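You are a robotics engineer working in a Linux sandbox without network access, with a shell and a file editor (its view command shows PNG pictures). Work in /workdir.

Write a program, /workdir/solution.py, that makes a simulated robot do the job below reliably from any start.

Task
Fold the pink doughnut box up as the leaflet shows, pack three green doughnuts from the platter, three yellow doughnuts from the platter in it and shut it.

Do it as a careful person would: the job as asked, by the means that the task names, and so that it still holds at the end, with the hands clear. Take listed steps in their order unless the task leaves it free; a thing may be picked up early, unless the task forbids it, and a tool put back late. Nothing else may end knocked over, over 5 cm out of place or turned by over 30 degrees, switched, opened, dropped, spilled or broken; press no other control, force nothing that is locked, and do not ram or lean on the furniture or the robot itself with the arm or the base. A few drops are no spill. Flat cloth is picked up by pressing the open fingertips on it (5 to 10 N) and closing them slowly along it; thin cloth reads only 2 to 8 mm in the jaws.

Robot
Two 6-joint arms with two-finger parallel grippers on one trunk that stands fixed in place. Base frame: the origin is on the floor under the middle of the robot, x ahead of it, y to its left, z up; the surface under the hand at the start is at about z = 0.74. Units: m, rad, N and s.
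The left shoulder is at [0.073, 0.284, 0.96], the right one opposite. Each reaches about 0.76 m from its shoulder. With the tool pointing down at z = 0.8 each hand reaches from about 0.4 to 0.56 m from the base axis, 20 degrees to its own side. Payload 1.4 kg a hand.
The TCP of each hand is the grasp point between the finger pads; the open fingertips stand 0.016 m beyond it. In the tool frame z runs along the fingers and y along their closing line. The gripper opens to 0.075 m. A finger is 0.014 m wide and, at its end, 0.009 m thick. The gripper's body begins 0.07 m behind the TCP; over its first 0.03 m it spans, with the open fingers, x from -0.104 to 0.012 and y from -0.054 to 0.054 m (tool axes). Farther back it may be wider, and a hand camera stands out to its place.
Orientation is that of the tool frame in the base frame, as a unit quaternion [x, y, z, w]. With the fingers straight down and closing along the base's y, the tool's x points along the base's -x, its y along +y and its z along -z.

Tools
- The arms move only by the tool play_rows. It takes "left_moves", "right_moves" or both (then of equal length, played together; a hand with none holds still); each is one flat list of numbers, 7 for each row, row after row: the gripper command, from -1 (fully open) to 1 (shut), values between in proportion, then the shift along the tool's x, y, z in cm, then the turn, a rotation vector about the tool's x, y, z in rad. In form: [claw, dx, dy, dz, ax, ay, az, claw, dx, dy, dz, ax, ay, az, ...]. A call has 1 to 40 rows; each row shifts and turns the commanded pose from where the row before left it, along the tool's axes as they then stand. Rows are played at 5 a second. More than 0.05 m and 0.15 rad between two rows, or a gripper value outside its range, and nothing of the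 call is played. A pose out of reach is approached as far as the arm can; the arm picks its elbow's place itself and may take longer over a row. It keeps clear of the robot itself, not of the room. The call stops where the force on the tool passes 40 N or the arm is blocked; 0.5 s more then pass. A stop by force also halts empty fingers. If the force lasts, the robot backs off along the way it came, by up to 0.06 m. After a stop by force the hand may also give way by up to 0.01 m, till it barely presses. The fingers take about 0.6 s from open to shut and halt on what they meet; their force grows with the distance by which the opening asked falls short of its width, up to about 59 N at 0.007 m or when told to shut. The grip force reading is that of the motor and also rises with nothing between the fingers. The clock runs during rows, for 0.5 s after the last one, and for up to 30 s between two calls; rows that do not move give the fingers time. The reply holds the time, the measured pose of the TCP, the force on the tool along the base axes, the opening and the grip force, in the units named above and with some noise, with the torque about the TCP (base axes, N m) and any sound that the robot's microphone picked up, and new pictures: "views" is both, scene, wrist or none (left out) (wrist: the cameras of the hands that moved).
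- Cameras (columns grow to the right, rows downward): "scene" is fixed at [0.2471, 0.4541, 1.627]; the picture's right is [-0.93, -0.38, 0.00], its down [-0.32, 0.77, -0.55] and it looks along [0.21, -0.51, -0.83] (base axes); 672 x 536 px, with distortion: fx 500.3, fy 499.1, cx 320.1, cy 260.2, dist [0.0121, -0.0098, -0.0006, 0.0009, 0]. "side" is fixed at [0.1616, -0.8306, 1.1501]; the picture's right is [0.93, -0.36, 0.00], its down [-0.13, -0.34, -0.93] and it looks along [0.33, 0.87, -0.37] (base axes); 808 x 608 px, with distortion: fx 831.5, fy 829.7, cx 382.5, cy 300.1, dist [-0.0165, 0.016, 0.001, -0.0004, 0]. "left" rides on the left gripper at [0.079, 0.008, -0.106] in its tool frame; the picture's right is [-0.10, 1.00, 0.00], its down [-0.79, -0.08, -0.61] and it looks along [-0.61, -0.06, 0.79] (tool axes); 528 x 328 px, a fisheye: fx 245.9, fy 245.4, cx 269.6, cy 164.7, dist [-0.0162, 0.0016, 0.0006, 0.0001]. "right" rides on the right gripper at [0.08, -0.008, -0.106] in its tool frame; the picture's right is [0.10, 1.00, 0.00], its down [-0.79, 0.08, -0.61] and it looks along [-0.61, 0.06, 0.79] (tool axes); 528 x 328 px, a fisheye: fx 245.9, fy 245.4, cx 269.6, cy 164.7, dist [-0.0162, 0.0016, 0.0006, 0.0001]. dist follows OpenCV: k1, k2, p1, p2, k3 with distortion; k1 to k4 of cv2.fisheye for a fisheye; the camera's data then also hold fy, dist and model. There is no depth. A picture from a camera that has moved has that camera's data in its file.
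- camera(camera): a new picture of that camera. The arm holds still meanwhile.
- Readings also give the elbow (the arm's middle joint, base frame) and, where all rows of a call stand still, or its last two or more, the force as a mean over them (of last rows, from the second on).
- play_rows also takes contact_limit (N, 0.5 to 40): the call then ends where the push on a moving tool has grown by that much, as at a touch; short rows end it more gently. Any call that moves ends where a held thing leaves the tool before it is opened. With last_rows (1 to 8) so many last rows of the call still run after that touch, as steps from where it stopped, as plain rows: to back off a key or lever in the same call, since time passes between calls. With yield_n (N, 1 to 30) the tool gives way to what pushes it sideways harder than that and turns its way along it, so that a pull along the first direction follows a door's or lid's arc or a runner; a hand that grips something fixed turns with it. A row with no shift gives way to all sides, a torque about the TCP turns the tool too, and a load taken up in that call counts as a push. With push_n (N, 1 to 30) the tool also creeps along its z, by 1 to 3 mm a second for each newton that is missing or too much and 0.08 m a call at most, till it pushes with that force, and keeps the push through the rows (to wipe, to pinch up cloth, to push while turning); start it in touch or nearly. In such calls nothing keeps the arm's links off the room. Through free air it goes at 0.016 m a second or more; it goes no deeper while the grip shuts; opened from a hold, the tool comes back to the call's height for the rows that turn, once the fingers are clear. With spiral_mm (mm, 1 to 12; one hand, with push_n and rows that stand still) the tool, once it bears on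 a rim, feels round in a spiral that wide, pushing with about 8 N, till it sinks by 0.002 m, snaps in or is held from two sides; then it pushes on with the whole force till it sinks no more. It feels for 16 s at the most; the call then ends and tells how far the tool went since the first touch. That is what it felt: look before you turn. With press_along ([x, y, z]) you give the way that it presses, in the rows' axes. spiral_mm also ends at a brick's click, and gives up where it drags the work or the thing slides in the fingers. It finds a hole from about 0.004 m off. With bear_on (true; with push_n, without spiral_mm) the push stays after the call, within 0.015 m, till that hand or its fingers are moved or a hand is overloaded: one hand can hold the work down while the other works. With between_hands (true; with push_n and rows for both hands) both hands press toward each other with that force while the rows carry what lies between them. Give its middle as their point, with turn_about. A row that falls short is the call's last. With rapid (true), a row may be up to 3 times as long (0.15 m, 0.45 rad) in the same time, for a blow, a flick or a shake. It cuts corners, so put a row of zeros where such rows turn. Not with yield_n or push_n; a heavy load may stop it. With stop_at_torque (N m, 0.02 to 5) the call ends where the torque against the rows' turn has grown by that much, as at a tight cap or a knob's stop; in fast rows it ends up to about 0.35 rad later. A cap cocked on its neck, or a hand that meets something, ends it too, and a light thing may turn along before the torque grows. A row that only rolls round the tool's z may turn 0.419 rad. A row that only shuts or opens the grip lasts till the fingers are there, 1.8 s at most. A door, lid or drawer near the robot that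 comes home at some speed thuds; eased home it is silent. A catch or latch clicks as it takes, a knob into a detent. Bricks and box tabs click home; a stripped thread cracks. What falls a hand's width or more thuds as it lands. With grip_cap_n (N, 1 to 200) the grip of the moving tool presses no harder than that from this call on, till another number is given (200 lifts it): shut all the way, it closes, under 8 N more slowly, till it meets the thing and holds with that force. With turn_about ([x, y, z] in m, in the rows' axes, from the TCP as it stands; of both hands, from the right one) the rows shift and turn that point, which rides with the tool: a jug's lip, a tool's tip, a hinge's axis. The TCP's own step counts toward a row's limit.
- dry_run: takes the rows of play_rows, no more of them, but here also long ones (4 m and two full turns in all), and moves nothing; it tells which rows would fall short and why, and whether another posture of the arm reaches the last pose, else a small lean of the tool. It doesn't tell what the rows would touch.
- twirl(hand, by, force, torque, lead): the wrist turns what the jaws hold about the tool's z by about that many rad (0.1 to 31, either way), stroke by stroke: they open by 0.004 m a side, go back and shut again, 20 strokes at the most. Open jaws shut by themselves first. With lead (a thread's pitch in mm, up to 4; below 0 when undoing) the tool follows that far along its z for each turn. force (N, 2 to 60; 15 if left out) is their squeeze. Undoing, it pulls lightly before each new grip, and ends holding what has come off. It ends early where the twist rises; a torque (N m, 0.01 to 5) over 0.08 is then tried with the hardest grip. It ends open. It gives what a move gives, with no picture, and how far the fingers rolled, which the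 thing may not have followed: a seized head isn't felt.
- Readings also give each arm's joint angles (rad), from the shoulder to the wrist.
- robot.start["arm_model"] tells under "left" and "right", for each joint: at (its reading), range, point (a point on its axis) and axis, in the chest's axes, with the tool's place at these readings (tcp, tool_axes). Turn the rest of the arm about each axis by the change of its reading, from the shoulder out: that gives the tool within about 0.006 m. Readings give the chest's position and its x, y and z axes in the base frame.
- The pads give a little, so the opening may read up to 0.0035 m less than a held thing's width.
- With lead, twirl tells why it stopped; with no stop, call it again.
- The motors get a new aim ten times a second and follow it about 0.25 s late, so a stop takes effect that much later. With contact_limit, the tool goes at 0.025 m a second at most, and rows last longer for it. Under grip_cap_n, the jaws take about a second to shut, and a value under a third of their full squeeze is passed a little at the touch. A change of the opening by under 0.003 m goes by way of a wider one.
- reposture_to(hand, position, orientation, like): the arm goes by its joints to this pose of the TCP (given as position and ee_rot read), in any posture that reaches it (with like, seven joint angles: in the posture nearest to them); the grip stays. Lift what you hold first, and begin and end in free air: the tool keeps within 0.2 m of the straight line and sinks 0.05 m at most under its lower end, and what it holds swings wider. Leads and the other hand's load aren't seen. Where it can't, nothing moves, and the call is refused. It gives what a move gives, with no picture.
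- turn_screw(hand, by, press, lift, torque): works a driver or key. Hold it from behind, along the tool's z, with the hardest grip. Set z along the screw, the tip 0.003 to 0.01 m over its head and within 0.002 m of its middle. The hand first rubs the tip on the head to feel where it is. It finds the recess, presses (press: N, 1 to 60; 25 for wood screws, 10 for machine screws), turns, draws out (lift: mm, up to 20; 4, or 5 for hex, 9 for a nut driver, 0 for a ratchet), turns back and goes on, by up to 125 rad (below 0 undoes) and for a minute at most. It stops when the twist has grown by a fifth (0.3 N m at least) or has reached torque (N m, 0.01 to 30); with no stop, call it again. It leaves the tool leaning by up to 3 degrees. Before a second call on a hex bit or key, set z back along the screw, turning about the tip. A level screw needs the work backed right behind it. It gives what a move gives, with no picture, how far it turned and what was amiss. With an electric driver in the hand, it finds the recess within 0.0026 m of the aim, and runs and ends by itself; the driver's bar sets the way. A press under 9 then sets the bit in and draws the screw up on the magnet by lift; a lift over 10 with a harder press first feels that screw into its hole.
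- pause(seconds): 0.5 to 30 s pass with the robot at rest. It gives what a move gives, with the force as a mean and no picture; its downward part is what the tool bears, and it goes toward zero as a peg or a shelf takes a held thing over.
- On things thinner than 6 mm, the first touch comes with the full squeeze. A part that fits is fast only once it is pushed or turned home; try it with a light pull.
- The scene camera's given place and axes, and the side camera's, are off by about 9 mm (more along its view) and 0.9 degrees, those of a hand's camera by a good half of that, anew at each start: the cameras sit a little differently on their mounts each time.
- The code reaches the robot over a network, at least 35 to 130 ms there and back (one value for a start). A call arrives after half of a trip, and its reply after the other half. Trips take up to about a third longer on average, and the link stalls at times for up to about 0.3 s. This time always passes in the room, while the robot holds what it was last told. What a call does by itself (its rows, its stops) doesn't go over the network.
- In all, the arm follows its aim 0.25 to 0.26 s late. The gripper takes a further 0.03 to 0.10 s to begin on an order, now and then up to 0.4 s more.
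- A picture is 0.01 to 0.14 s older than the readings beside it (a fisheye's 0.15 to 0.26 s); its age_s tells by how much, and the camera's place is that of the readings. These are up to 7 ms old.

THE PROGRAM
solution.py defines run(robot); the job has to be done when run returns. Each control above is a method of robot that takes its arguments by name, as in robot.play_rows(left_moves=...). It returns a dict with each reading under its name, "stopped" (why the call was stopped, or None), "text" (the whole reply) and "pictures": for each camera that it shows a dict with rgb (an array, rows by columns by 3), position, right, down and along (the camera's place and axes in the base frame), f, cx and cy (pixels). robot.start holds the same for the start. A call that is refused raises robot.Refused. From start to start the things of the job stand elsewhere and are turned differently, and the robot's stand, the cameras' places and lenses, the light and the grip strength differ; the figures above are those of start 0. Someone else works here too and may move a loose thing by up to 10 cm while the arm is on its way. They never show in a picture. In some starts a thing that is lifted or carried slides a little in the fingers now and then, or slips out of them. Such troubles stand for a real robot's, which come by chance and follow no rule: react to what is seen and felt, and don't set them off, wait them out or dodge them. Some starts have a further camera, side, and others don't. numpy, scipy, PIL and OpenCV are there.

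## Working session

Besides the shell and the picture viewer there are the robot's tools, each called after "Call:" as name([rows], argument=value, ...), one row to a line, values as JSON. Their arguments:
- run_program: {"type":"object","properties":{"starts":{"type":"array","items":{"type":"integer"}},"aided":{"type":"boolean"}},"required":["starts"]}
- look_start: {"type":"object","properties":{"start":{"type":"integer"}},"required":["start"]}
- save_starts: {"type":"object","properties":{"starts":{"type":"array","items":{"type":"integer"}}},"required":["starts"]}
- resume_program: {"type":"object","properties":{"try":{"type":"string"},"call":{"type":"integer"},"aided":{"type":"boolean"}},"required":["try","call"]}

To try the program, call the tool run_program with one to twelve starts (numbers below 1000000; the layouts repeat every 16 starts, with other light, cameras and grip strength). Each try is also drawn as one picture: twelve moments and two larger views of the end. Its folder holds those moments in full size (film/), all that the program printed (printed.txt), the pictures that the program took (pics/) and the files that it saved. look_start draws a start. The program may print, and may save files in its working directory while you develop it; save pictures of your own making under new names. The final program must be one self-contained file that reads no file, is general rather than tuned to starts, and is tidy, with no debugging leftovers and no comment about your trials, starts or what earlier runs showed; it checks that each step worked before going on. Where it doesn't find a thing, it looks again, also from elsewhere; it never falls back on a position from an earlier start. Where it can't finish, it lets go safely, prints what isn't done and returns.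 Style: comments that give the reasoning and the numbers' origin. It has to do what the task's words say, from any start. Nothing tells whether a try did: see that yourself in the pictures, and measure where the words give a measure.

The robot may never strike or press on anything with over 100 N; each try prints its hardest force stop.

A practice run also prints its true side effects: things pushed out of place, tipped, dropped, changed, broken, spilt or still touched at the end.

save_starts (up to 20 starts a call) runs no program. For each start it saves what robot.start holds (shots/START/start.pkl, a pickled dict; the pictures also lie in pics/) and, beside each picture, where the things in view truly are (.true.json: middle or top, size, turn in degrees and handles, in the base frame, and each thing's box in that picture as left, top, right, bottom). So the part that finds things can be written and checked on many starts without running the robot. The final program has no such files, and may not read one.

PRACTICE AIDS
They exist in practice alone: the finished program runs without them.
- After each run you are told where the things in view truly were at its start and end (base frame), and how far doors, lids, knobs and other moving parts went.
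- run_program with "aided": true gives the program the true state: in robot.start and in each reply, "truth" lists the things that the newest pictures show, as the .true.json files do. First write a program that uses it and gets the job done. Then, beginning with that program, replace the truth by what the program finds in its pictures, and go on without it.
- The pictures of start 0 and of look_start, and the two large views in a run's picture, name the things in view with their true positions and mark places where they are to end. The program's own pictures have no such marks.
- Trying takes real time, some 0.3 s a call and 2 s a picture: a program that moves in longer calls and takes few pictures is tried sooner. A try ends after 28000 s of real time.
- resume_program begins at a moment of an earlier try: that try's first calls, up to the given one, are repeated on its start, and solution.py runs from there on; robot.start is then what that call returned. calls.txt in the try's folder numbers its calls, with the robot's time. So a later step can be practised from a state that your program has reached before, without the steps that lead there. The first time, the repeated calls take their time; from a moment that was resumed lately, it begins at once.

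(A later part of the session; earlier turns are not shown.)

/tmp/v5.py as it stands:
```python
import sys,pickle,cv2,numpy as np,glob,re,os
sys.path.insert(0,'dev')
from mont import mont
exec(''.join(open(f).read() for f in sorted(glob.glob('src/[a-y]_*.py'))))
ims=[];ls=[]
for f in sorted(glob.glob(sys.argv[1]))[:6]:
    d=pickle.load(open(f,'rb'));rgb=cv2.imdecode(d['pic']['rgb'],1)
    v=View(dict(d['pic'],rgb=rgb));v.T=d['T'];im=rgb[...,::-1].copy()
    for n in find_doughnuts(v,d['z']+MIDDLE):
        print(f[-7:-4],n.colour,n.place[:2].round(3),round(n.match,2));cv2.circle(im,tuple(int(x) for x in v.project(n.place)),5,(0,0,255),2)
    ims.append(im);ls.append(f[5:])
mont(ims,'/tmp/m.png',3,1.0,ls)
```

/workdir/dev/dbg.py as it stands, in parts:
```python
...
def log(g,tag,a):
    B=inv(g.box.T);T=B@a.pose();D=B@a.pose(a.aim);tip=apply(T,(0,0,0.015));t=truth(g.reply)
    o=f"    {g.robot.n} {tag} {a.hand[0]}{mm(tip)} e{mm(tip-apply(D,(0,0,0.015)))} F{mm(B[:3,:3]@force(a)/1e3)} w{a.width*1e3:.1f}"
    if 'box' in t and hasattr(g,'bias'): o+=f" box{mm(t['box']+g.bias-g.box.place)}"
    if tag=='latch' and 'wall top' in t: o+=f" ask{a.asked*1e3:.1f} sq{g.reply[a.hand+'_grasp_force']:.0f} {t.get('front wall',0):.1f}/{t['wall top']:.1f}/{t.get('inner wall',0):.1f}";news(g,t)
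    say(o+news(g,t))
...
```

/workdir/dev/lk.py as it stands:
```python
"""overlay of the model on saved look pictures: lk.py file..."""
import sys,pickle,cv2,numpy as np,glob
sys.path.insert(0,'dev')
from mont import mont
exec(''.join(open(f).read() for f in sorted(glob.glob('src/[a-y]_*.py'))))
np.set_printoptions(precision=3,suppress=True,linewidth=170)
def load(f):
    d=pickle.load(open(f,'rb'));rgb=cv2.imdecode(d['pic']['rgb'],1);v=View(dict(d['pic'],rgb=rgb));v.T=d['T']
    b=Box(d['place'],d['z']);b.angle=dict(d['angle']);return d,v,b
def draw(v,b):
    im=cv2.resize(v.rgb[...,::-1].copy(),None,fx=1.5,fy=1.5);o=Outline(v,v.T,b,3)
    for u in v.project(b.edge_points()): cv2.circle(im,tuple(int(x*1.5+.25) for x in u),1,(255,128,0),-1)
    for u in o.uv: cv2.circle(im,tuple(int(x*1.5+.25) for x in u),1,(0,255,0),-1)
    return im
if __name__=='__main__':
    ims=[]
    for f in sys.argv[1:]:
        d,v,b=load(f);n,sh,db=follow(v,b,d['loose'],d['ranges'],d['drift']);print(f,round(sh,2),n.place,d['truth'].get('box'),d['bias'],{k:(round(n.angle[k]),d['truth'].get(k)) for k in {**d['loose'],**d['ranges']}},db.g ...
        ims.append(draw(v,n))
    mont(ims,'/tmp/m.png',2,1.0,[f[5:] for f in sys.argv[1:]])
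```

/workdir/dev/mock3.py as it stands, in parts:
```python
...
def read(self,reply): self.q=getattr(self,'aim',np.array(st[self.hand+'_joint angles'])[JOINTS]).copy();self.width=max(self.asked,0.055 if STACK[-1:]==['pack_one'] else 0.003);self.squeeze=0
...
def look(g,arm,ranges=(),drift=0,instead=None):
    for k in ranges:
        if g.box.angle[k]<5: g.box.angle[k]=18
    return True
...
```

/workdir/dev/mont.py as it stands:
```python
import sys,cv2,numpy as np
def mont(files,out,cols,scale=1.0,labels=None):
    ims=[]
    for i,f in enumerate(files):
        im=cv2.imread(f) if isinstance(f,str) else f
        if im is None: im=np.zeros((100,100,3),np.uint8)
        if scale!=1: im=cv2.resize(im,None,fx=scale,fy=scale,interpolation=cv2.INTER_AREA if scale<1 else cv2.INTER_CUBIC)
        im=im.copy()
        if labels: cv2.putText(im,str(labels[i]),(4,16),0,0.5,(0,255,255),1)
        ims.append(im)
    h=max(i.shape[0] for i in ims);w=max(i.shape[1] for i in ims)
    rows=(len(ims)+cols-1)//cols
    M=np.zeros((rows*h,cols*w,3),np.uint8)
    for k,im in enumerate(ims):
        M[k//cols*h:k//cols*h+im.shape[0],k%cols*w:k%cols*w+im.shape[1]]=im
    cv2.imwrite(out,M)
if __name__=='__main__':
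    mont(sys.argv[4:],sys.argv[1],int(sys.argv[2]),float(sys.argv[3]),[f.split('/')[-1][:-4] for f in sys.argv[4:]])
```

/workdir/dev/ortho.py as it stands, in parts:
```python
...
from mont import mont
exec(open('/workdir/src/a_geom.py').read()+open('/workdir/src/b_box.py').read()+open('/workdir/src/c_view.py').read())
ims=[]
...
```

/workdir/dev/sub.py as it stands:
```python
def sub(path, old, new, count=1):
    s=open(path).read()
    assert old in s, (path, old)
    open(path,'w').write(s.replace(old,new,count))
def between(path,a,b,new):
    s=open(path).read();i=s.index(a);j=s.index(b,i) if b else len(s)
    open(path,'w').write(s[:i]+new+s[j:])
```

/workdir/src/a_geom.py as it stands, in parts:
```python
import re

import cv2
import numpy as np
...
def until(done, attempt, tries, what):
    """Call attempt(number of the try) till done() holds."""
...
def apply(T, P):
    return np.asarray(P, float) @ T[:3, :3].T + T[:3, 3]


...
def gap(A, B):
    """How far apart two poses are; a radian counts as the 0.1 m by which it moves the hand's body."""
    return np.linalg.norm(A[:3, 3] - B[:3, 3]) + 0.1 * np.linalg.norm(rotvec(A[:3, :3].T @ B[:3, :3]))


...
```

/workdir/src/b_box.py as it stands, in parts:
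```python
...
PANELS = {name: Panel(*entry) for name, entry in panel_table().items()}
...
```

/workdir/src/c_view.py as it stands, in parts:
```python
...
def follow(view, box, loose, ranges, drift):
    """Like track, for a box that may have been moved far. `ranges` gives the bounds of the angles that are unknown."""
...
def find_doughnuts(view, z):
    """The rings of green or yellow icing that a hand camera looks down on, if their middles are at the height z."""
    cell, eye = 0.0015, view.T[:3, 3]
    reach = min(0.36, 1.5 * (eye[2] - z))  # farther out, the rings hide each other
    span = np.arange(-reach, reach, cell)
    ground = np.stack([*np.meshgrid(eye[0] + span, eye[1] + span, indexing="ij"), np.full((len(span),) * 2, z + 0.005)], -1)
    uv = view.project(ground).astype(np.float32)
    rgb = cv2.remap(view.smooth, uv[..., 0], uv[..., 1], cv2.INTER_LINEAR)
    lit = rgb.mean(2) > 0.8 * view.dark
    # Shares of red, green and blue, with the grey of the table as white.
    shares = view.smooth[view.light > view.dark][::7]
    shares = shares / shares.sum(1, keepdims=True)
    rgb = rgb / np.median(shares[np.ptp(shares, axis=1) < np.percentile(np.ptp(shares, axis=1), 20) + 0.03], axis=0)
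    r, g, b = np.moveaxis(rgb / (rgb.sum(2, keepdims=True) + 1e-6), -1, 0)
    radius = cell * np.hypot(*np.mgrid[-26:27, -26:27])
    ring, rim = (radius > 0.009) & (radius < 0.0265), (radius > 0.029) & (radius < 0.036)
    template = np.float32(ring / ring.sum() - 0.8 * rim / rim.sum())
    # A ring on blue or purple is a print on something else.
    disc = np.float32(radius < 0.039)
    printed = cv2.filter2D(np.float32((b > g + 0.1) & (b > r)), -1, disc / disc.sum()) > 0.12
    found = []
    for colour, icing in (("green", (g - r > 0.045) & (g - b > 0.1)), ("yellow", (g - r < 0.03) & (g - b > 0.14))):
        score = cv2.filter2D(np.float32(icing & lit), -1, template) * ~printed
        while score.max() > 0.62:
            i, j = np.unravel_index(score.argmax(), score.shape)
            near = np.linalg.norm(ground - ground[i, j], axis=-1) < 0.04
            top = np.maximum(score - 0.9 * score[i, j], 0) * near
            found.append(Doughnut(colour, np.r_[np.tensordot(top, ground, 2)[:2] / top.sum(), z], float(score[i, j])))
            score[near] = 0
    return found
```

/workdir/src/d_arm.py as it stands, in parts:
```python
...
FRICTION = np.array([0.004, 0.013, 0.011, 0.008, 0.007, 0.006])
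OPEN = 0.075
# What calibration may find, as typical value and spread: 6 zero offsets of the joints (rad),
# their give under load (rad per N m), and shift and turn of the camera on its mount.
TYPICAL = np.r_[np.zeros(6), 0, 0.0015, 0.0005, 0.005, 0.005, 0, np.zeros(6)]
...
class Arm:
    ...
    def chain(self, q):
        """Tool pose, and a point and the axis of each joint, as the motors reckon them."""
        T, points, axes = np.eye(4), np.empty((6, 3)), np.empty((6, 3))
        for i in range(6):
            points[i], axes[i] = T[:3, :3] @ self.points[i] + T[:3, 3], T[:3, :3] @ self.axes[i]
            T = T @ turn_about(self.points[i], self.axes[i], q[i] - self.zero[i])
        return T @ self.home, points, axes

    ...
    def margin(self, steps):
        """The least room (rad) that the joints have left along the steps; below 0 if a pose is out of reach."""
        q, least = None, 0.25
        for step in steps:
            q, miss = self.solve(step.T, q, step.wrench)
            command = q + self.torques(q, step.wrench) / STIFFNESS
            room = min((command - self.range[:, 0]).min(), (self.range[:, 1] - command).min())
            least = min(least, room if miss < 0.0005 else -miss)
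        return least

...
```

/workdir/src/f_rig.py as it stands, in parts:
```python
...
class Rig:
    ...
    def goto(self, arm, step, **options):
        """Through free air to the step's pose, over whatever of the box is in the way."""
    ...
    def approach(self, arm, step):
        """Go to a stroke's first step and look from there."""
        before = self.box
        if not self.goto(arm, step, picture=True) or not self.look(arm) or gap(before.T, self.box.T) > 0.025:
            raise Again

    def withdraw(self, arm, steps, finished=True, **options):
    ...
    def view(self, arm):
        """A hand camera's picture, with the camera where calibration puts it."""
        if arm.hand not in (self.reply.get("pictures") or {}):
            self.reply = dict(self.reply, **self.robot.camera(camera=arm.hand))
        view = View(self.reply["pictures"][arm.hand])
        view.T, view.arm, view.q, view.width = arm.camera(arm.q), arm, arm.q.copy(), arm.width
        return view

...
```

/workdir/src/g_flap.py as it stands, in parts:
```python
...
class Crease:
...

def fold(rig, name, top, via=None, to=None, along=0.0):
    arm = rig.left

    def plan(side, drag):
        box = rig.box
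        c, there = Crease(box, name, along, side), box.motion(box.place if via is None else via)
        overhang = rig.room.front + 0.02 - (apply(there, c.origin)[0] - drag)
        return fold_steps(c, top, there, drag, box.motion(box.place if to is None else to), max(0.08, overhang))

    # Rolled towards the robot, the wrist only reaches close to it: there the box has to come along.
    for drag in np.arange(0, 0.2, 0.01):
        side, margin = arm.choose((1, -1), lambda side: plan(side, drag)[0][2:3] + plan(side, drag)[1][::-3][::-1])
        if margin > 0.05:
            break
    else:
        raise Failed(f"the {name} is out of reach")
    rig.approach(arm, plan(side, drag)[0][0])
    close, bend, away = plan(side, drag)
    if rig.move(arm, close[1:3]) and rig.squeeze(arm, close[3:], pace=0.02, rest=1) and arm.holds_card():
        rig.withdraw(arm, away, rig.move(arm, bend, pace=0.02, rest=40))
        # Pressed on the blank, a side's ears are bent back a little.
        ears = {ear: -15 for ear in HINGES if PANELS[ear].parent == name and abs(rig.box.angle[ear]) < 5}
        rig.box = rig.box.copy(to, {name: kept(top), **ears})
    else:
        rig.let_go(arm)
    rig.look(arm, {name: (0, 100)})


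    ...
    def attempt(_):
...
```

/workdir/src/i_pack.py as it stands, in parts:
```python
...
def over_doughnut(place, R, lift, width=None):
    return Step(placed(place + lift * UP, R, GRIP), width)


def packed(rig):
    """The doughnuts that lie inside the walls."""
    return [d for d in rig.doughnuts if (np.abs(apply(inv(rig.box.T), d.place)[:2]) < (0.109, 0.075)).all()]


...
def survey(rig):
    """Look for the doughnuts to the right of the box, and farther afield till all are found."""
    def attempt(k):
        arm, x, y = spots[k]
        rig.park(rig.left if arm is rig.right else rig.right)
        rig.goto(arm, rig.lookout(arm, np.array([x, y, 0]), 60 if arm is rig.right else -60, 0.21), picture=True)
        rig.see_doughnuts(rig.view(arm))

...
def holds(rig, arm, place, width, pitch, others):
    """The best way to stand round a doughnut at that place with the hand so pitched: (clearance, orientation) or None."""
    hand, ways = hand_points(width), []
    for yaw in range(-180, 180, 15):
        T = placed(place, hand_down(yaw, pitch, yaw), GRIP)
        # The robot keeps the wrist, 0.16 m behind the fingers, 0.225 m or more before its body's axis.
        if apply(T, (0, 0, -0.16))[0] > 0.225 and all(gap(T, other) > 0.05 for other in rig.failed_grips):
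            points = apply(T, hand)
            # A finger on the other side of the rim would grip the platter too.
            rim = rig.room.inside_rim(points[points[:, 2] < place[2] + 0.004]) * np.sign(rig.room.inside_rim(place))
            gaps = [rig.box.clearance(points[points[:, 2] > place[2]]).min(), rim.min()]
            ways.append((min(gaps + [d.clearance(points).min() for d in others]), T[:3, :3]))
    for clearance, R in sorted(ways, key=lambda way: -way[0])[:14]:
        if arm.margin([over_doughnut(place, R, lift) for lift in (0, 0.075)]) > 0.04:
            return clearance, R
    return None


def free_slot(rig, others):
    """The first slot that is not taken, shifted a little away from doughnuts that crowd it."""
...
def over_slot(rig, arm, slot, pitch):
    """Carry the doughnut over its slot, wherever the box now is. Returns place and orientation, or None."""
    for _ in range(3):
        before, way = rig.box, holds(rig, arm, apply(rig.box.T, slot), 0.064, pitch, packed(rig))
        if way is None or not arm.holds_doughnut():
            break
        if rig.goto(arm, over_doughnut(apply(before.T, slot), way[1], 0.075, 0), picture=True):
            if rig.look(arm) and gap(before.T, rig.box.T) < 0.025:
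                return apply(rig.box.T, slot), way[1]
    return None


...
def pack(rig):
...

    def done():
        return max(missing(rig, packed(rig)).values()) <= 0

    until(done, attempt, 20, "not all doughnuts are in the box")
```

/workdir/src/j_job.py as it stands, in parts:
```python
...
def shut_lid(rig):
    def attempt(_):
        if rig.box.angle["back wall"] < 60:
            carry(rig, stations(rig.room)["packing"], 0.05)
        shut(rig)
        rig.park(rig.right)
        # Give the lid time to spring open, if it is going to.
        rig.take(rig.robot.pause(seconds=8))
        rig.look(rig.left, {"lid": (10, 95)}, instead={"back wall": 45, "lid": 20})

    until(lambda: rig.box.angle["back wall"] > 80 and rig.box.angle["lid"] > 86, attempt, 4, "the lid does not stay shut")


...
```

```bash
cd /workdir; python3 - <<'E'
import sys;sys.path.insert(0,'dev')
from sub import *
# colour
sub('src/c_view.py','''    lit = rgb.mean(2) > 0.8 * view.dark
''','''    lit = rgb.mean(2) > 0.8 * view.dark
    burnt = rgb[..., 0] > 246  # in a bright picture the red of the yellow icing is cut off
''')
sub('src/c_view.py','''(("green", (g - r > 0.045) & (g - b > 0.1)), ("yellow", (g - r < 0.03) & (g - b > 0.14))):''','''(("green", (g - r > 0.045) & ~burnt & (g - b > 0.1)),
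                          ("yellow", ((g - r < 0.03) & (g - b > 0.14)) | (burnt & (g - b > 0.1)))):''')
# body
sub('src/d_arm.py','''        """The least room (rad) that the joints have left along the steps; below 0 if a pose is out of reach."""''','''        """The least room (rad) that the joints have left along the steps; below -0.005 if a pose is out of reach.
        The robot keeps the gripper's body out of x < 0.172, so coming near that counts as little room too."""''')
sub('src/d_arm.py','''            least = min(least, room if miss < 0.0005 else -miss)
''','''            clear = apply(self.chain(command)[0], BODY)[:, 0].min() - 0.172
            least = min(least, room if miss < 0.0005 else -miss, max(20 * clear, 0.1 * clear))
''')
sub('src/d_arm.py','''OPEN = 0.075
''','''OPEN = 0.075
BODY = np.array([(x, y, -0.07) for x in (-0.104, 0.012) for y in (-0.054, 0.054)])  # the gripper body's corners, as given
''')
# approach
sub('src/f_rig.py','''        if not self.goto(arm, step, picture=True) or not self.look(arm) or gap(before.T, self.box.T) > 0.025:
            raise Again
''','''        if not self.goto(arm, step, picture=True):
            raise Again
        stayed = self.look(arm)
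        if gap(before.T, self.box.T) > 0.025 or not (stayed or self.goto(arm, step)):
            raise Again
''')
between('src/i_pack.py','        before, way = rig.box, holds(','    return None\n\n\ndef pack_one','XX') if False else None
sub('src/i_pack.py','''        before, way = rig.box, holds(rig, arm, apply(rig.box.T, slot), 0.064, pitch, packed(rig))''','''        way = holds(rig, arm, apply(rig.box.T, slot), 0.064, pitch, packed(rig))''')
sub('src/i_pack.py','''        if rig.goto(arm, over_doughnut(apply(before.T, slot), way[1], 0.075, 0), picture=True):
            if rig.look(arm) and gap(before.T, rig.box.T) < 0.025:
                return apply(rig.box.T, slot), way[1]
''','''        with suppress(Again):
            rig.approach(arm, over_doughnut(apply(rig.box.T, slot), way[1], 0.075, 0))
            return apply(rig.box.T, slot), way[1]
''')
sub('src/a_geom.py','import re\n','import re\nfrom contextlib import suppress\n')
sub('src/a_geom.py','''        try:
            attempt(k)
        except Again:
            pass
''','''        with suppress(Again):
            attempt(k)
''')
# two-stage fold
sub('src/g_flap.py','''def fold(rig, name, top, via=None, to=None, along=0.0):
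    arm = rig.left
''','''def fold(rig, name, top, via=None, to=None, along=0.0):
    arm = rig.left
    # An edge that is barely up gives the jaws too little to hold while they bend: the first stroke only raises it.
    if rig.box.angle[name] < 27:
        top, via, to = 90, None, None
''')
sub('src/g_flap.py','''if PANELS[ear].parent == name and abs(rig.box.angle[ear]) < 5}''','''if PANELS[ear].parent == name and top > 138}''')
# lid
sub('src/j_job.py','''    until(lambda: rig.box.angle["back wall"] > 80 and rig.box.angle["lid"] > 86, attempt, 4, "the lid does not stay shut")''','''    def done():
        # A picture tells better whether the lid is level than how its two creases share the turn.
        return rig.box.angle["back wall"] > 80 and rig.box.angle["back wall"] + rig.box.angle["lid"] > 173

    until(done, attempt, 4, "the lid does not stay shut")''')
E
./build.sh exp/x.py; python3 /tmp/v5.py 'runs/091_start217/nuts01[5-8]*' | grep yellow; for n in 0 5 3 11 8; do python3 dev/mock3.py $n; grep -E "MISS|FAILED|put" /tmp/mock_start$n/log.txt | cut -c1-150; done
```

```text
015 yellow [ 0.407 -0.276] 1.0
015 yellow [ 0.259 -0.234] 0.99
015 yellow [ 0.354 -0.181] 0.97
016 yellow [ 0.355 -0.177] 0.91
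018 yellow [ 0.407 -0.279] 1.0
018 yellow [ 0.26  -0.237] 0.98
018 yellow [ 0.356 -0.186] 0.77
ALL DONE
    put right [64,34,15] axes [433,250,-866] [-750,-433,-500]
    put right [-66,34,15] axes [150,-87,-985] [-853,492,-174]
    put right [64,-30,15] axes [242,242,-940] [-664,-664,-342]
    put right [-66,-30,15] axes [0,0,-1000] [-707,-707,0]
    put right [0,34,15] axes [296,171,-940] [-814,-470,-342]
    put right [0,-30,15] axes [354,-354,-866] [-612,612,-500]
ALL DONE
    put right [64,34,15] axes [433,250,-866] [-750,-433,-500]
    put right [-66,34,15] axes [330,88,-940] [-908,-243,-342]
    put right [64,-30,15] axes [242,242,-940] [-664,-664,-342]
    put right [-66,-30,15] axes [0,0,-1000] [-707,-707,0]
    put right [0,34,15] axes [500,0,-866] [-866,0,-500]
    put right [0,-30,15] axes [123,123,-985] [-696,-696,-174]
ALL DONE
    put right [64,34,15] axes [433,250,-866] [-750,-433,-500]
    put right [-66,34,15] axes [330,88,-940] [-908,-243,-342]
    put right [64,-30,15] axes [242,242,-940] [-664,-664,-342]
    put right [-66,-30,15] axes [0,0,-1000] [-707,-707,0]
    put right [0,34,15] axes [500,0,-866] [-866,0,-500]
    put right [0,-30,15] axes [123,123,-985] [-696,-696,-174]
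ALL DONE
    put right [64,34,15] axes [433,250,-866] [-750,-433,-500]
    put right [-66,34,15] axes [330,88,-940] [-908,-243,-342]
    put right [64,-30,15] axes [242,242,-940] [-664,-664,-342]
    put right [-66,-30,15] axes [0,0,-1000] [-707,-707,0]
    put right [0,34,15] axes [500,0,-866] [-866,0,-500]
    put right [0,-30,15] axes [123,123,-985] [-696,-696,-174]
ALL DONE
    MISS ['raise_back'] 8
    put left [64,34,15] axes [433,250,-866] [-750,-433,-500]
    put right [-66,34,15] axes [433,250,-866] [-750,-433,-500]
    put right [64,-30,15] axes [129,483,-866] [-224,-837,-500]
    put right [-66,-30,15] axes [242,242,-940] [-664,-664,-342]
    put left [0,34,15] axes [0,0,-1000] [-1000,0,0]
    put right [0,-30,15] axes [242,242,-940] [-664,-664,-342]
```

```bash
cd /workdir; cat > /tmp/s.py <<'E'
import sys,pickle,glob
sys.path.insert(0,'dev')
from lk import *
for run in sorted(glob.glob('runs/08[67]_*')+glob.glob('runs/09[01]*')):
    if 'DONE 9' not in open(run+'/log.txt').read(): continue
    f=sorted(glob.glob(run+'/look*.pkl'))[-1]
    d,v,b=load(f);n,sh,db=follow(v,b,d['loose'],d['ranges'],d['drift']);print(f"{run[5:]} {sh:.2f} {n.angle['back wall']:.0f}+{n.angle['lid']:.0f}={n.angle['back wall']+n.angle['lid']:.1f}",end=' | ')
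E
python3 /tmp/s.py
```

```text
086_start135 0.84 85+93=177.5 | 086_start138 0.84 86+91=177.5 | 086_start142 0.83 86+92=177.6 | 086_start143 0.84 86+92=177.5 | 086_start148 0.84 84+93=177.6 | 086_start152 0.85 83+94=177.4 | 086_start153 0.83 84+93=177.6 | 086_start156 0.87 83+94=177.4 | 086_start157 0.85 84+94=177.5 | 087_start160 0.81 85+93=177.5 | 087_start161 0.81 84+94=177.6 | 087_start162 0.83 86+91=177.8 | 087_start163 0.82 87+91=177.7 | 087_start165 0.85 86+92=177.8 | 087_start166 0.84 87+91=177.7 | 087_start175 0.84 86+91=177.6 | 087_start191 0.84 86+91=177.6 | 090_start164 0.84 87+91=177.6 | 090_start167 0.81 86+92=177.9 | 090_start169 0.85 86+91=177.7 | 090_start170 0.76 86+91=177.7 | 090_start172 0.85 85+93=177.6 | 090_start173 0.84 86+92=177.6 | 090_start179 0.84 87+91=177.6 | 090_start187 0.85 86+92=177.6 | 090_start203 0.84 86+91=177.6 | 091_start177 0.89 85+92=177.7 | 091_start180 0.85 87+91=177.7 | 091_start196 0.85 86+92=177.6 | 091_start202 0.83 86+91=177.6 | 091_start206 0.84 86+92=177.6 | 091_start207 0.85 85+92=177.6 | 091_start240 0.81 84+93=177.7 | 
```

```bash
cd /workdir; ls; cat build.sh; cat exp/x.py; wc -l src/*.py; ls runs | tail -15
```

```text
__pycache__
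build.sh
dev
exp
pics
runs
shots
solution.py
src
start0
view
#!/bin/bash
# build.sh exp.py -> solution.py with debug layer ; build.sh -> final
cd /workdir
if [ -n "$1" ]; then cat src/[a-y]_*.py dev/dbg.py $1 > solution.py; else cat src/[a-z]_*.py > solution.py; fi
python3 -m py_compile solution.py
OVERRIDE=False;PEEK=set()
def run(robot):
    g=drive(robot)
  108 src/a_geom.py
  122 src/b_box.py
  282 src/c_view.py
  187 src/d_arm.py
   53 src/e_room.py
  251 src/f_rig.py
  230 src/g_flap.py
  330 src/h_tray.py
  158 src/i_pack.py
  166 src/j_job.py
   17 src/z_run.py
 1904 total
090_start203
090_start208
091_start177
091_start180
091_start181
091_start184
091_start196
091_start200
091_start202
091_start206
091_start207
091_start217
091_start224
091_start240
092_start181
```

```bash
cd /workdir; ./build.sh exp/x.py; cat src/a_geom.py src/b_box.py src/c_view.py
```

```text
import re
from contextlib import suppress

import cv2
import numpy as np
from scipy.ndimage import map_coordinates
from scipy.spatial.transform import Rotation

TABLE = 0.74  # height of the table top, as given; refined when the arms are calibrated
UP = np.array([0.0, 0.0, 1.0])


class Failed(Exception):
    """A step could not be done; the text says which."""


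    """Things are not as a stroke was planned for, so it has to be planned anew."""


def until(done, attempt, tries, what):
    """Call attempt(number of the try) till done() holds."""
    for k in range(tries):
        if done():
            return
        with suppress(Again):
            attempt(k)
    if not done():
        raise Failed(what)


# ----------------------------------------------------------------------------- geometry

def sin(degrees):
    return np.sin(np.radians(degrees))


def cos(degrees):
    return np.cos(np.radians(degrees))


def rot(v):
    return cv2.Rodrigues(np.asarray(v, float))[0]


def rotvec(R):
    return cv2.Rodrigues(np.ascontiguousarray(R))[0].ravel()


def pose(p=(0, 0, 0), R=np.eye(3)):
    T = np.eye(4)
    T[:3, :3], T[:3, 3] = R, p
    return T


def inv(T):
    return pose(-T[:3, :3].T @ T[:3, 3], T[:3, :3].T)


def nudge(x):
    """Pose from a shift and a rotation vector."""
    return pose(x[:3], rot(x[3:6]))


def on_table(x, y, yaw, z=0.0):
    return pose((x, y, z), rot((0, 0, yaw)))


def apply(T, P):
    return np.asarray(P, float) @ T[:3, :3].T + T[:3, 3]


def unit(v):
    return v / (np.linalg.norm(v, axis=-1, keepdims=True) + 1e-12)


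def turn_about(point, axis, angle):
    R = rot(np.asarray(axis) * angle)
    return pose(point - R @ point, R)


def blend(A, B, t):
    R = A[:3, :3] @ rot(t * rotvec(A[:3, :3].T @ B[:3, :3]))
    return pose(A[:3, 3] + t * (B[:3, 3] - A[:3, 3]), R)


def gap(A, B):
    """How far apart two poses are; a radian counts as the 0.1 m by which it moves the hand's body."""
    return np.linalg.norm(A[:3, 3] - B[:3, 3]) + 0.1 * np.linalg.norm(rotvec(A[:3, :3].T @ B[:3, :3]))


def hand_down(yaw=0.0, lean=0.0, towards=0.0):
    """Fingers down, turned by yaw, then pointing `lean` off the vertical to the heading `towards` (degrees).
    At yaw 0 the hand camera looks along +x and the jaws close along y."""
    yaw, lean, towards = np.radians([yaw, lean, towards])
    return rot(lean * np.array([np.sin(towards), -np.cos(towards), 0])) @ rot((0, 0, yaw)) @ np.diag([-1.0, 1, -1])


def placed(p, R, point=(0, 0, 0.015)):
    """Tool pose that puts `point` of the tool (by default the fingertips' middle) at p."""
    return pose(np.asarray(p, float) - R @ np.asarray(point, float), R)


def jacobian(f, x, step=1e-5):
    r = f(x)
    return r, np.array([(f(x + step * e) - r) / step for e in np.eye(len(x))]).T


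# ----------------------------------------------------------------------------- the box
# Box frame: origin on the table under the middle of the bottom, y towards the lid, x to the far side.
# All sizes were measured on pictures of the flat blank. The card is 3 mm thick and hinges at half of that.

CARD = 0.003


def mirrored(half):
    return half + [(-x, y) for x, y in half[::-1]]


def panel_table():
    """name: (parent, a point of the hinge, direction from the hinge out along the panel, outline)."""
    table = {
        "bottom": (None, (0, 0), (0, 1), mirrored([(0.109, -0.082), (0.109, 0.081)])),
        "front wall": ("bottom", (0, -0.082), (0, -1), mirrored([(0.108, -0.131), (0.108, -0.082)])),
        "wall top": ("front wall", (0, -0.131), (0, -1), mirrored([(0.106, -0.138), (0.107, -0.131)])),
        "inner wall": ("wall top", (0, -0.138), (0, -1), mirrored([(0.1032, -0.1832), (0.106, -0.138)])),
        "back wall": ("bottom", (0, 0.081), (0, 1), mirrored([(0.108, 0.081), (0.108, 0.131)])),
        "lid": ("back wall", (0, 0.131), (0, 1), mirrored([(0.104, 0.131), (0.104, 0.283)])),
        "lid flap": ("lid", (0, 0.283), (0, 1), mirrored([(0.1003, 0.283), (0.0879, 0.3255)])),
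    }
    ear = [(0.110, 0.079), (0.155, 0.079), (0.155, 0.1178), (0.1455, 0.1364), (0.110, 0.1364)]
    wing = [(0.104, 0.133), (0.1161, 0.1404), (0.127, 0.1515), (0.1367, 0.1657), (0.1453, 0.1833),
            (0.1453, 0.2622), (0.104, 0.2787)]
    side = [(0.109, -0.078), (0.1577, -0.078), (0.1577, 0.078), (0.109, 0.078)]
    for name, sx in (("far", 1), ("near", -1)):
        table[name + " side"] = ("bottom", (sx * 0.109, 0), (sx, 0), [(sx * x, y) for x, y in side[::sx]])
        table[name + " wing"] = ("lid", (sx * 0.104, 0.22), (sx, 0), [(sx * x, y) for x, y in wing[::sx]])
        for end, sy in (("front", -1), ("back", 1)):
            table[f"{name} {end} ear"] = (name + " side", (sx * 0.132, sy * 0.079), (0, sy),
                                          [(sx * x, sy * y) for x, y in ear[::sx * sy]])
    return table


class Panel:
    def __init__(self, parent, hinge, out, outline):
        self.parent = parent
        self.hinge = np.array([*hinge, CARD / 2])
        self.out = np.array([*out, 0.0])
        self.axis = np.cross(self.out, UP)  # a positive turn about it raises the panel
        self.outline = np.array([(x, y, CARD / 2) for x, y in outline])  # anticlockwise
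        self.normals = unit(np.cross(np.roll(self.outline, -1, 0) - self.outline, UP))
        self.length = ((self.outline - self.hinge) @ self.out).max()
        # Points for the edge search, every 6 mm, leaving out the corners.
        points, normals = [], []
        for a, b, n in zip(self.outline, np.roll(self.outline, -1, 0), self.normals):
            size = np.linalg.norm(b - a)
            count = int((size - 0.006) / 0.006)
            for k in range(count):
                points.append(a + (b - a) * (0.003 + (k + 0.5) / count * (size - 0.006)) / size)
                normals.append(n)
        self.points, self.point_normals = np.array(points), np.array(normals)

    def beyond(self, P):
        """How far points in the blank's plane lie outside the outline."""
        return (P @ self.normals.T - (self.outline * self.normals).sum(1)).max(-1)


PANELS = {name: Panel(*entry) for name, entry in panel_table().items()}
HINGES = [name for name in PANELS if name != "bottom"]
# Which of each panel's points lie on a cut edge rather than on a crease.
CUT = {name: np.all([other.beyond(p.points) > 0.0012 for key, other in PANELS.items()
                     if key == p.parent or other.parent == name], axis=0) for name, p in PANELS.items()}


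class Box:
    """What is known of the box: its place on the table and each crease's angle (degrees, 0 = flat)."""

    def __init__(self, place, z=TABLE):
        self.place = np.array(place, float)  # x, y, yaw
        self.z = z
        self.angle = dict.fromkeys(HINGES, 0.0)

    def copy(self, place=None, angles=()):
        twin = Box(self.place if place is None else place, self.z)
        twin.angle = {**self.angle, **dict(angles)}
        return twin

    @property
    def yaw(self):
        return np.degrees(self.place[2])

    @property
    def T(self):
        return on_table(*self.place, self.z)

    def frames(self):
        """For each panel the pose that carries its points from the flat blank to the world."""
        frames = {"bottom": self.T}
        for name in HINGES:
            p = PANELS[name]
            frames[name] = frames[p.parent] @ turn_about(p.hinge, p.axis, np.radians(self.angle[name]))
        return frames

    def motion(self, place):
        """What carries the box to that place."""
        return on_table(*place, self.z) @ inv(self.T)

    def edge_points(self):
        frames = self.frames()
        return np.concatenate([apply(frames[name], p.points) for name, p in PANELS.items()])

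    def clearance(self, P):
        """Distance of each point from the card."""
        frames, out = self.frames(), []
        for name, p in PANELS.items():
            local = apply(inv(frames[name]), P)
            out.append(np.hypot(np.maximum(p.beyond(local), 0), local[..., 2] - CARD / 2))
        return np.min(out, axis=0) - CARD / 2


def first_hit(frames, eye, rays):
    """Distance along each ray to the nearest panel, inf if there is none."""
    best = np.full(len(rays), np.inf)
    for name, p in PANELS.items():
        back = inv(frames[name])
        o, d = apply(back, eye), rays @ back[:3, :3].T
        t = (CARD / 2 - o[2]) / np.where(np.abs(d[:, 2]) < 1e-9, 1e-9, d[:, 2])
        hit = (p.beyond(o + t[:, None] * d) < 0.0005) & (t > 0) & (t < best)
        best[hit] = t[hit]
    return best
# ----------------------------------------------------------------------------- pictures

class View:
    """One picture with its lens and the camera's pose T (columns: right, down, along, place)."""

    def __init__(self, picture):
        self.rgb = np.asarray(picture["rgb"])
        self.T = pose(picture["position"], np.array([picture[k] for k in ("right", "down", "along")]).T)
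        self.focal = np.array([picture["f"], picture.get("fy", picture["f"])])
        self.centre = np.array([picture["cx"], picture["cy"]])
        self.dist = np.array(picture.get("dist", [0] * 5), float)
        self.fisheye = picture.get("model") == "fisheye"
        smooth = cv2.GaussianBlur(self.rgb.astype(np.float32), (0, 0), 0.7)
        self.light = smooth.mean(2)
        # Red against green tells the card from the grey table whatever the brightness.
        self.pink = (smooth[..., 0] - smooth[..., 1]) / (smooth[..., 0] + smooth[..., 1] + 30)
        self.smooth = smooth
        self.dark = 0.33 * np.percentile(self.light, 80)  # fingers, arms and floor are darker than this

    def project(self, P, T=None):
        T = self.T if T is None else T
        x, y, z = np.moveaxis((P - T[:3, 3]) @ T[:3, :3], -1, 0)
        k = self.dist
        if self.fisheye:
            r = np.hypot(x, y) + 1e-12
            t = np.arctan2(r, z)
            scale = t * np.polyval([*k[3::-1], 1], t * t) / r
            u, v = x * scale, y * scale
        else:
            a, b = x / np.maximum(z, 1e-3), y / np.maximum(z, 1e-3)
            r2 = np.minimum(a * a + b * b, 1.5)
            scale = 1 + r2 * (k[0] + r2 * (k[1] + r2 * k[4]))
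            u = a * scale + 2 * k[2] * a * b + k[3] * (r2 + 2 * a * a)
            v = b * scale + k[2] * (r2 + 2 * b * b) + 2 * k[3] * a * b
        return np.stack([u, v], -1) * self.focal + self.centre

    def rays(self, uv, T=None):
        T = self.T if T is None else T
        p = (np.asarray(uv, float) - self.centre) / self.focal
        r = np.linalg.norm(p, axis=-1, keepdims=True) + 1e-12
        if self.fisheye:
            t = r
            for _ in range(3):
                t = r / np.polyval([*self.dist[3::-1], 1], t * t)
            d = np.concatenate([p / r * np.sin(t), np.cos(t)], -1)
        else:
            d = np.concatenate([p / (1 + r * r * (self.dist[0] + r * r * self.dist[1])), np.ones_like(r)], -1)
        return unit(d) @ T[:3, :3].T

    @staticmethod
    def sample(image, uv, outside=0.0):
        return map_coordinates(image, [uv[..., 1], uv[..., 0]], order=1, cval=outside)

    def fingertips(self, expected):
        """Pixel of each dark finger's end near where it is expected, or NaN where the ground is too dark."""
        found = np.full((2, 2), np.nan)
        grey = self.rgb.astype(np.float32).mean(2)
        for i, (u, v) in enumerate(expected.astype(int) - 18):
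            patch = cv2.resize(grey[v:v + 48, u:u + 36], None, fx=4, fy=4, interpolation=cv2.INTER_CUBIC)
            dark, bright = np.percentile(patch, [3, 60])
            if bright - dark < 35:
                continue
            _, labels, stats, _ = cv2.connectedComponentsWithStats((patch < (dark + bright) / 2).astype(np.uint8))
            rows, cols = np.nonzero(labels == 1 + stats[1:, cv2.CC_STAT_AREA].argmax())
            if rows.min() > 2:
                found[i] = u + (cols[rows < rows.min() + 4].mean() + 0.5) / 4 - 0.5, v + rows.min() / 4 - 0.5
        return found


def card_mask(view):
    """+1 where the picture shows pink card, -1 where it shows something else, 0 where it is too dark to tell."""
    r, g, b = np.moveaxis(view.smooth, -1, 0)
    lit = view.light > view.dark
    grey = np.median(view.pink[lit & (view.pink < np.percentile(view.pink[lit], 50))])
    # Icing and dough are reddish too, but lack blue.
    card = (view.pink > grey + 0.07) & (b > 0.72 * g)
    return np.where(lit, np.where(card, 1.0, -1.0), 0.0).astype(np.float32)


def search_box(view, box, yaws):
    """Place of the box as it is folded, by sliding its silhouette over the picture as thrown on the table,
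    and how well that matches (0..1)."""
    cell, half = 0.005, 100
    xs, ys = np.arange(-0.3, 1.15, cell), np.arange(-0.65, 1.1, cell)
    ground = np.stack([*np.meshgrid(xs, ys, indexing="ij"), np.full((len(xs), len(ys)), box.z)], -1)
    seen = view.sample(card_mask(view), view.project(ground)).astype(np.float32)
    eye, trial, best = view.T[:3, 3], box.copy(), (-1.0, None)
    for yaw in yaws:
        trial.place[2] = yaw
        shape, frames = np.zeros((2 * half + 1,) * 2, np.uint8), trial.frames()
        for name, p in PANELS.items():
            rays = apply(frames[name], p.outline) - eye
            thrown = eye + rays * (eye[2] - box.z) / np.maximum(-rays[:, 2:], 0.02)
            cv2.fillPoly(shape, [np.round((thrown[:, :2] - box.place[:2])[:, ::-1] / cell + half).astype(int)], 1)
        rim = cv2.dilate(shape, np.ones((9, 9), np.uint8)) - shape
        score = cv2.matchTemplate(seen, shape / np.float32(2 * shape.sum()) - rim / np.float32(2 * rim.sum()), cv2.TM_CCORR)
        i, j = np.unravel_index(score.argmax(), score.shape)
        if score[i, j] > best[0]:
            best = (float(score[i, j]), np.array([xs[i + half], ys[j + half], yaw]))
    return best[1], best[0]


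class Outline:
    """The stretches of the box's edges where a camera should see the pink end, and where it does.
    It ends against the background, and on both sides of a cut edge, which shows the pale inside of the card."""

    def __init__(self, view, T, box, reach):
        frames, eye = box.frames(), T[:3, 3]
        names = np.concatenate([[name] * len(p.points) for name, p in PANELS.items()])
        local, cut = np.concatenate([p.points for p in PANELS.values()]), np.concatenate(list(CUT.values()))
        world = box.edge_points()
        outward = np.concatenate([p.point_normals @ frames[name][:3, :3].T for name, p in PANELS.items()])
        upward = np.concatenate([np.tile(frames[name][:3, 2], (len(p.points), 1)) for name, p in PANELS.items()])
        face = np.sign(((eye - world) * upward).sum(1))[:, None]  # the one that is turned to the camera
        rim = face * upward * 0.4 * CARD
        near, far = view.project(world + rim, T), view.project(world - rim, T)
        tangent = unit(view.project(world + rim + 0.001 * np.cross(upward, outward), T) - near)
        normal = np.c_[tangent[:, 1], -tangent[:, 0]]
        facing = ((eye - world) * outward).sum(1) > 0
        away = view.project(world + rim + 0.001 * outward - facing[:, None] * rim, T) - near
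        normal *= np.sign((away * normal).sum(1))[:, None]
        probe = world - rim + 0.001 * outward - eye
        pale = cut & facing & (((far - near) * normal).sum(1) > 2)
        pale &= first_hit(frames, eye, unit(probe)) > np.linalg.norm(probe, axis=1) - 0.001

        def card(uv):
            return np.isfinite(first_hit(frames, eye, view.rays(uv, T)))

        # The foot of a panel seen edge-on would be mistaken for its top.
        distinct = cut | (np.linalg.norm(near[:, None] - near[pale], axis=-1).min(1, initial=99) > reach + 7)
        keep = np.r_[distinct & card(near - 4 * normal) & (pale | ~card(near + 4 * normal)), pale & card(far + 4 * normal)]
        uv, normal, tangent = np.r_[near, far], np.r_[normal, -normal], np.r_[tangent, tangent]
        keep &= (uv > 4).all(1) & (uv < np.array(view.rgb.shape[1::-1]) - 5).all(1)
        uv, normal, tangent = uv[keep], normal[keep], tangent[keep]
        local, names = np.r_[local + face * UP * 0.4 * CARD, local - face * UP * 0.4 * CARD][keep], np.r_[names, names][keep]

        steps = np.arange(-reach - 3, reach + 3.01, 0.5)
        lines = uv[:, None] + normal[:, None] * steps[None, :, None] + np.multiply.outer([-2, 0, 2], tangent)[:, :, None]
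        pink, light = view.sample(view.pink, lines, np.nan).mean(0), view.sample(view.light, lines).mean(0)
        drop = np.nan_to_num(pink[:, :-6] - pink[:, 6:])
        drop[np.minimum(light[:, :-6], light[:, 6:]) < view.dark] = 0
        k, i = np.clip(drop.argmax(1), 1, drop.shape[1] - 2), np.arange(len(uv))
        a, b, c = drop[i, k - 1], drop[i, k], drop[i, k + 1]
        offset = steps[k + 3] + 0.5 * np.clip(0.5 * (a - c) / np.minimum(a - 2 * b + c, -1e-6), -1, 1)
        found = (b > 0.035) & (light[i, np.minimum(k + 9, len(steps) - 1)] > view.dark)
        self.expected = int((light[:, len(steps) // 2 - 6:len(steps) // 2 + 7].min(1) > view.dark).sum())
        self.view, self.normal = view, normal[found]
        self.uv = (uv + normal * offset[:, None])[found]
        self.local, self.names = local[found], names[found]
        self.groups = {name: self.names == name for name in set(self.names)}

    def misfit(self, T, frames):
        """Pixels by which each stretch of the model lies off the edge found."""
        world = np.empty_like(self.local)
        for name, members in self.groups.items():
            world[members] = apply(frames[name], self.local[members])
        return ((self.view.project(world, T) - self.uv) * self.normal).sum(1)


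def locate_camera(view, box):
    """Camera pose that lays the box's outline on the picture, its covariance, and the share of the outline met."""
    T, frames = view.T, box.frames()
    for reach in (30, 20, 12, 8, 5, 3, 3):
        outline = Outline(view, T, box, reach)
        if len(outline.uv) < 25:
            return T, None, 0.0
        for _ in range(3):
            r, J = jacobian(lambda x: outline.misfit(T @ nudge(x), frames), np.zeros(6))
            w = 1 / (1 + (r / (0.15 * reach)) ** 2)
            normal = J.T @ (J * w[:, None])
            T = T @ nudge(-np.linalg.solve(normal + np.diag([1e4] * 3 + [1e3] * 3) * reach / 3, J.T @ (w * r)))
    # Neighbouring edge points err together, hence a whole pixel of doubt for each.
    return T, np.linalg.inv(normal + 1e-3 * np.eye(6)), (np.abs(r) < 1).sum() / max(outline.expected, 1)


def track(view, box, free, drift, reaches):
    """Fit the box's place (doubt: `drift` metres) and the creases in `free` (name: doubt in degrees) to the picture.
    Returns the new box, the share of its outline that was met, and the doubt left in each free angle."""
    # A calibrated hand camera is good to about a millimetre and 0.2 degrees.
    spread = np.r_[drift, drift, 5 * drift, [0.001] * 3, [0.003] * 3, list(free.values())]
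    x = np.zeros(len(spread))

    def state(x):
        change = x * spread
        trial = box.copy(box.place + change[:3], {name: box.angle[name] + d for name, d in zip(free, change[9:])})
        return view.T @ nudge(change[3:9]), trial

    def misfit(x):
        T, trial = state(x)
        return outline.misfit(T, trial.frames())

    for reach in reaches:
        outline = Outline(view, *state(x), reach)
        if len(outline.uv) < 20:
            return box, 0.0, dict(free)
        for _ in range(2):
            r, J = jacobian(misfit, x, 1e-3)
            w = 1 / (1 + (r / (0.2 * reach)) ** 2) / (0.4 * reach) ** 2
            normal = J.T @ (J * w[:, None]) + np.eye(len(x))
            x = x - np.linalg.solve(normal, J.T @ (w * r) + x)
    doubt = np.sqrt(np.diag(np.linalg.inv(normal))) * spread
    share = (np.abs(misfit(x)) < 1.2).sum() / max(outline.expected, len(outline.uv), 40)
    return state(x)[1], share, dict(zip(free, doubt[9:]))


def gauge(view, box, name, low, high):
    """The angle of one crease at which most of the outline is met; of equals, the one nearest to the expected."""
    def score(angle):
        trial = box.copy(angles={name: angle})
        outline = Outline(view, view.T, trial, 4)
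        met = (np.abs(outline.misfit(view.T, trial.frames())) < 3).sum()
        return met - 0.4 * outline.expected - 0.02 * abs(angle - box.angle[name])

    return max(np.arange(low, high + 1, 2.5), key=score)


def follow(view, box, loose, ranges, drift):
    """Like track, for a box that may have been moved far. `ranges` gives the bounds of the angles that are unknown."""
    def fit(trial, reaches):
        # A wide search also meets wrong edges, so it may move the box but not bend it.
        trial = track(view, trial, {}, drift, reaches)[0]
        for name, bounds in ranges.items():
            trial = trial.copy(angles={name: gauge(view, trial, name, *bounds)})
        return track(view, trial, {**loose, **dict.fromkeys(ranges, 8)}, drift, (7, 5, 4, 3))

    found = max(fit(box, (6,)), fit(box, (20, 12, 7)), key=lambda found: found[1])
    if found[1] < 0.7:
        place, _ = search_box(view, box, box.place[2] + np.radians(np.arange(-48, 49, 4)))
        other = fit(box.copy(place), (12, 7))
        if other[1] > found[1] + 0.08:
            found = other
    return found


# ----------------------------------------------------------------------------- doughnuts
# They are 56 mm across and 23 mm high with a 14 mm hole, so their middle lies about 15 mm over the table,
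# on the platter as in the box. The icing is seen some 5 mm above that.

RING, TUBE, MIDDLE = 0.0165, 0.0115, 0.015


class Doughnut:
    def __init__(self, colour, place, match):
        self.colour, self.place, self.match = colour, place, match

    def clearance(self, P):
        d = P - self.place
        return np.hypot(np.hypot(d[..., 0], d[..., 1]) - RING, d[..., 2]) - TUBE


def find_doughnuts(view, z):
    """The rings of green or yellow icing that a hand camera looks down on, if their middles are at the height z."""
    cell, eye = 0.0015, view.T[:3, 3]
    reach = min(0.36, 1.5 * (eye[2] - z))  # farther out, the rings hide each other
    span = np.arange(-reach, reach, cell)
    ground = np.stack([*np.meshgrid(eye[0] + span, eye[1] + span, indexing="ij"), np.full((len(span),) * 2, z + 0.005)], -1)
    uv = view.project(ground).astype(np.float32)
    rgb = cv2.remap(view.smooth, uv[..., 0], uv[..., 1], cv2.INTER_LINEAR)
    lit = rgb.mean(2) > 0.8 * view.dark
    burnt = rgb[..., 0] > 246  # in a bright picture the red of the yellow icing is cut off
    # Shares of red, green and blue, with the grey of the table as white.
    shares = view.smooth[view.light > view.dark][::7]
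    shares = shares / shares.sum(1, keepdims=True)
    rgb = rgb / np.median(shares[np.ptp(shares, axis=1) < np.percentile(np.ptp(shares, axis=1), 20) + 0.03], axis=0)
    r, g, b = np.moveaxis(rgb / (rgb.sum(2, keepdims=True) + 1e-6), -1, 0)
    radius = cell * np.hypot(*np.mgrid[-26:27, -26:27])
    ring, rim = (radius > 0.009) & (radius < 0.0265), (radius > 0.029) & (radius < 0.036)
    template = np.float32(ring / ring.sum() - 0.8 * rim / rim.sum())
    # A ring on blue or purple is a print on something else.
    disc = np.float32(radius < 0.039)
    printed = cv2.filter2D(np.float32((b > g + 0.1) & (b > r)), -1, disc / disc.sum()) > 0.12
    found = []
    for colour, icing in (("green", (g - r > 0.045) & ~burnt & (g - b > 0.1)),
                          ("yellow", ((g - r < 0.03) & (g - b > 0.14)) | (burnt & (g - b > 0.1)))):
        score = cv2.filter2D(np.float32(icing & lit), -1, template) * ~printed
        while score.max() > 0.62:
            i, j = np.unravel_index(score.argmax(), score.shape)
            near = np.linalg.norm(ground - ground[i, j], axis=-1) < 0.04
            top = np.maximum(score - 0.9 * score[i, j], 0) * near
            found.append(Doughnut(colour, np.r_[np.tensordot(top, ground, 2)[:2] / top.sum(), z], float(score[i, j])))
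            score[near] = 0
    return found
```

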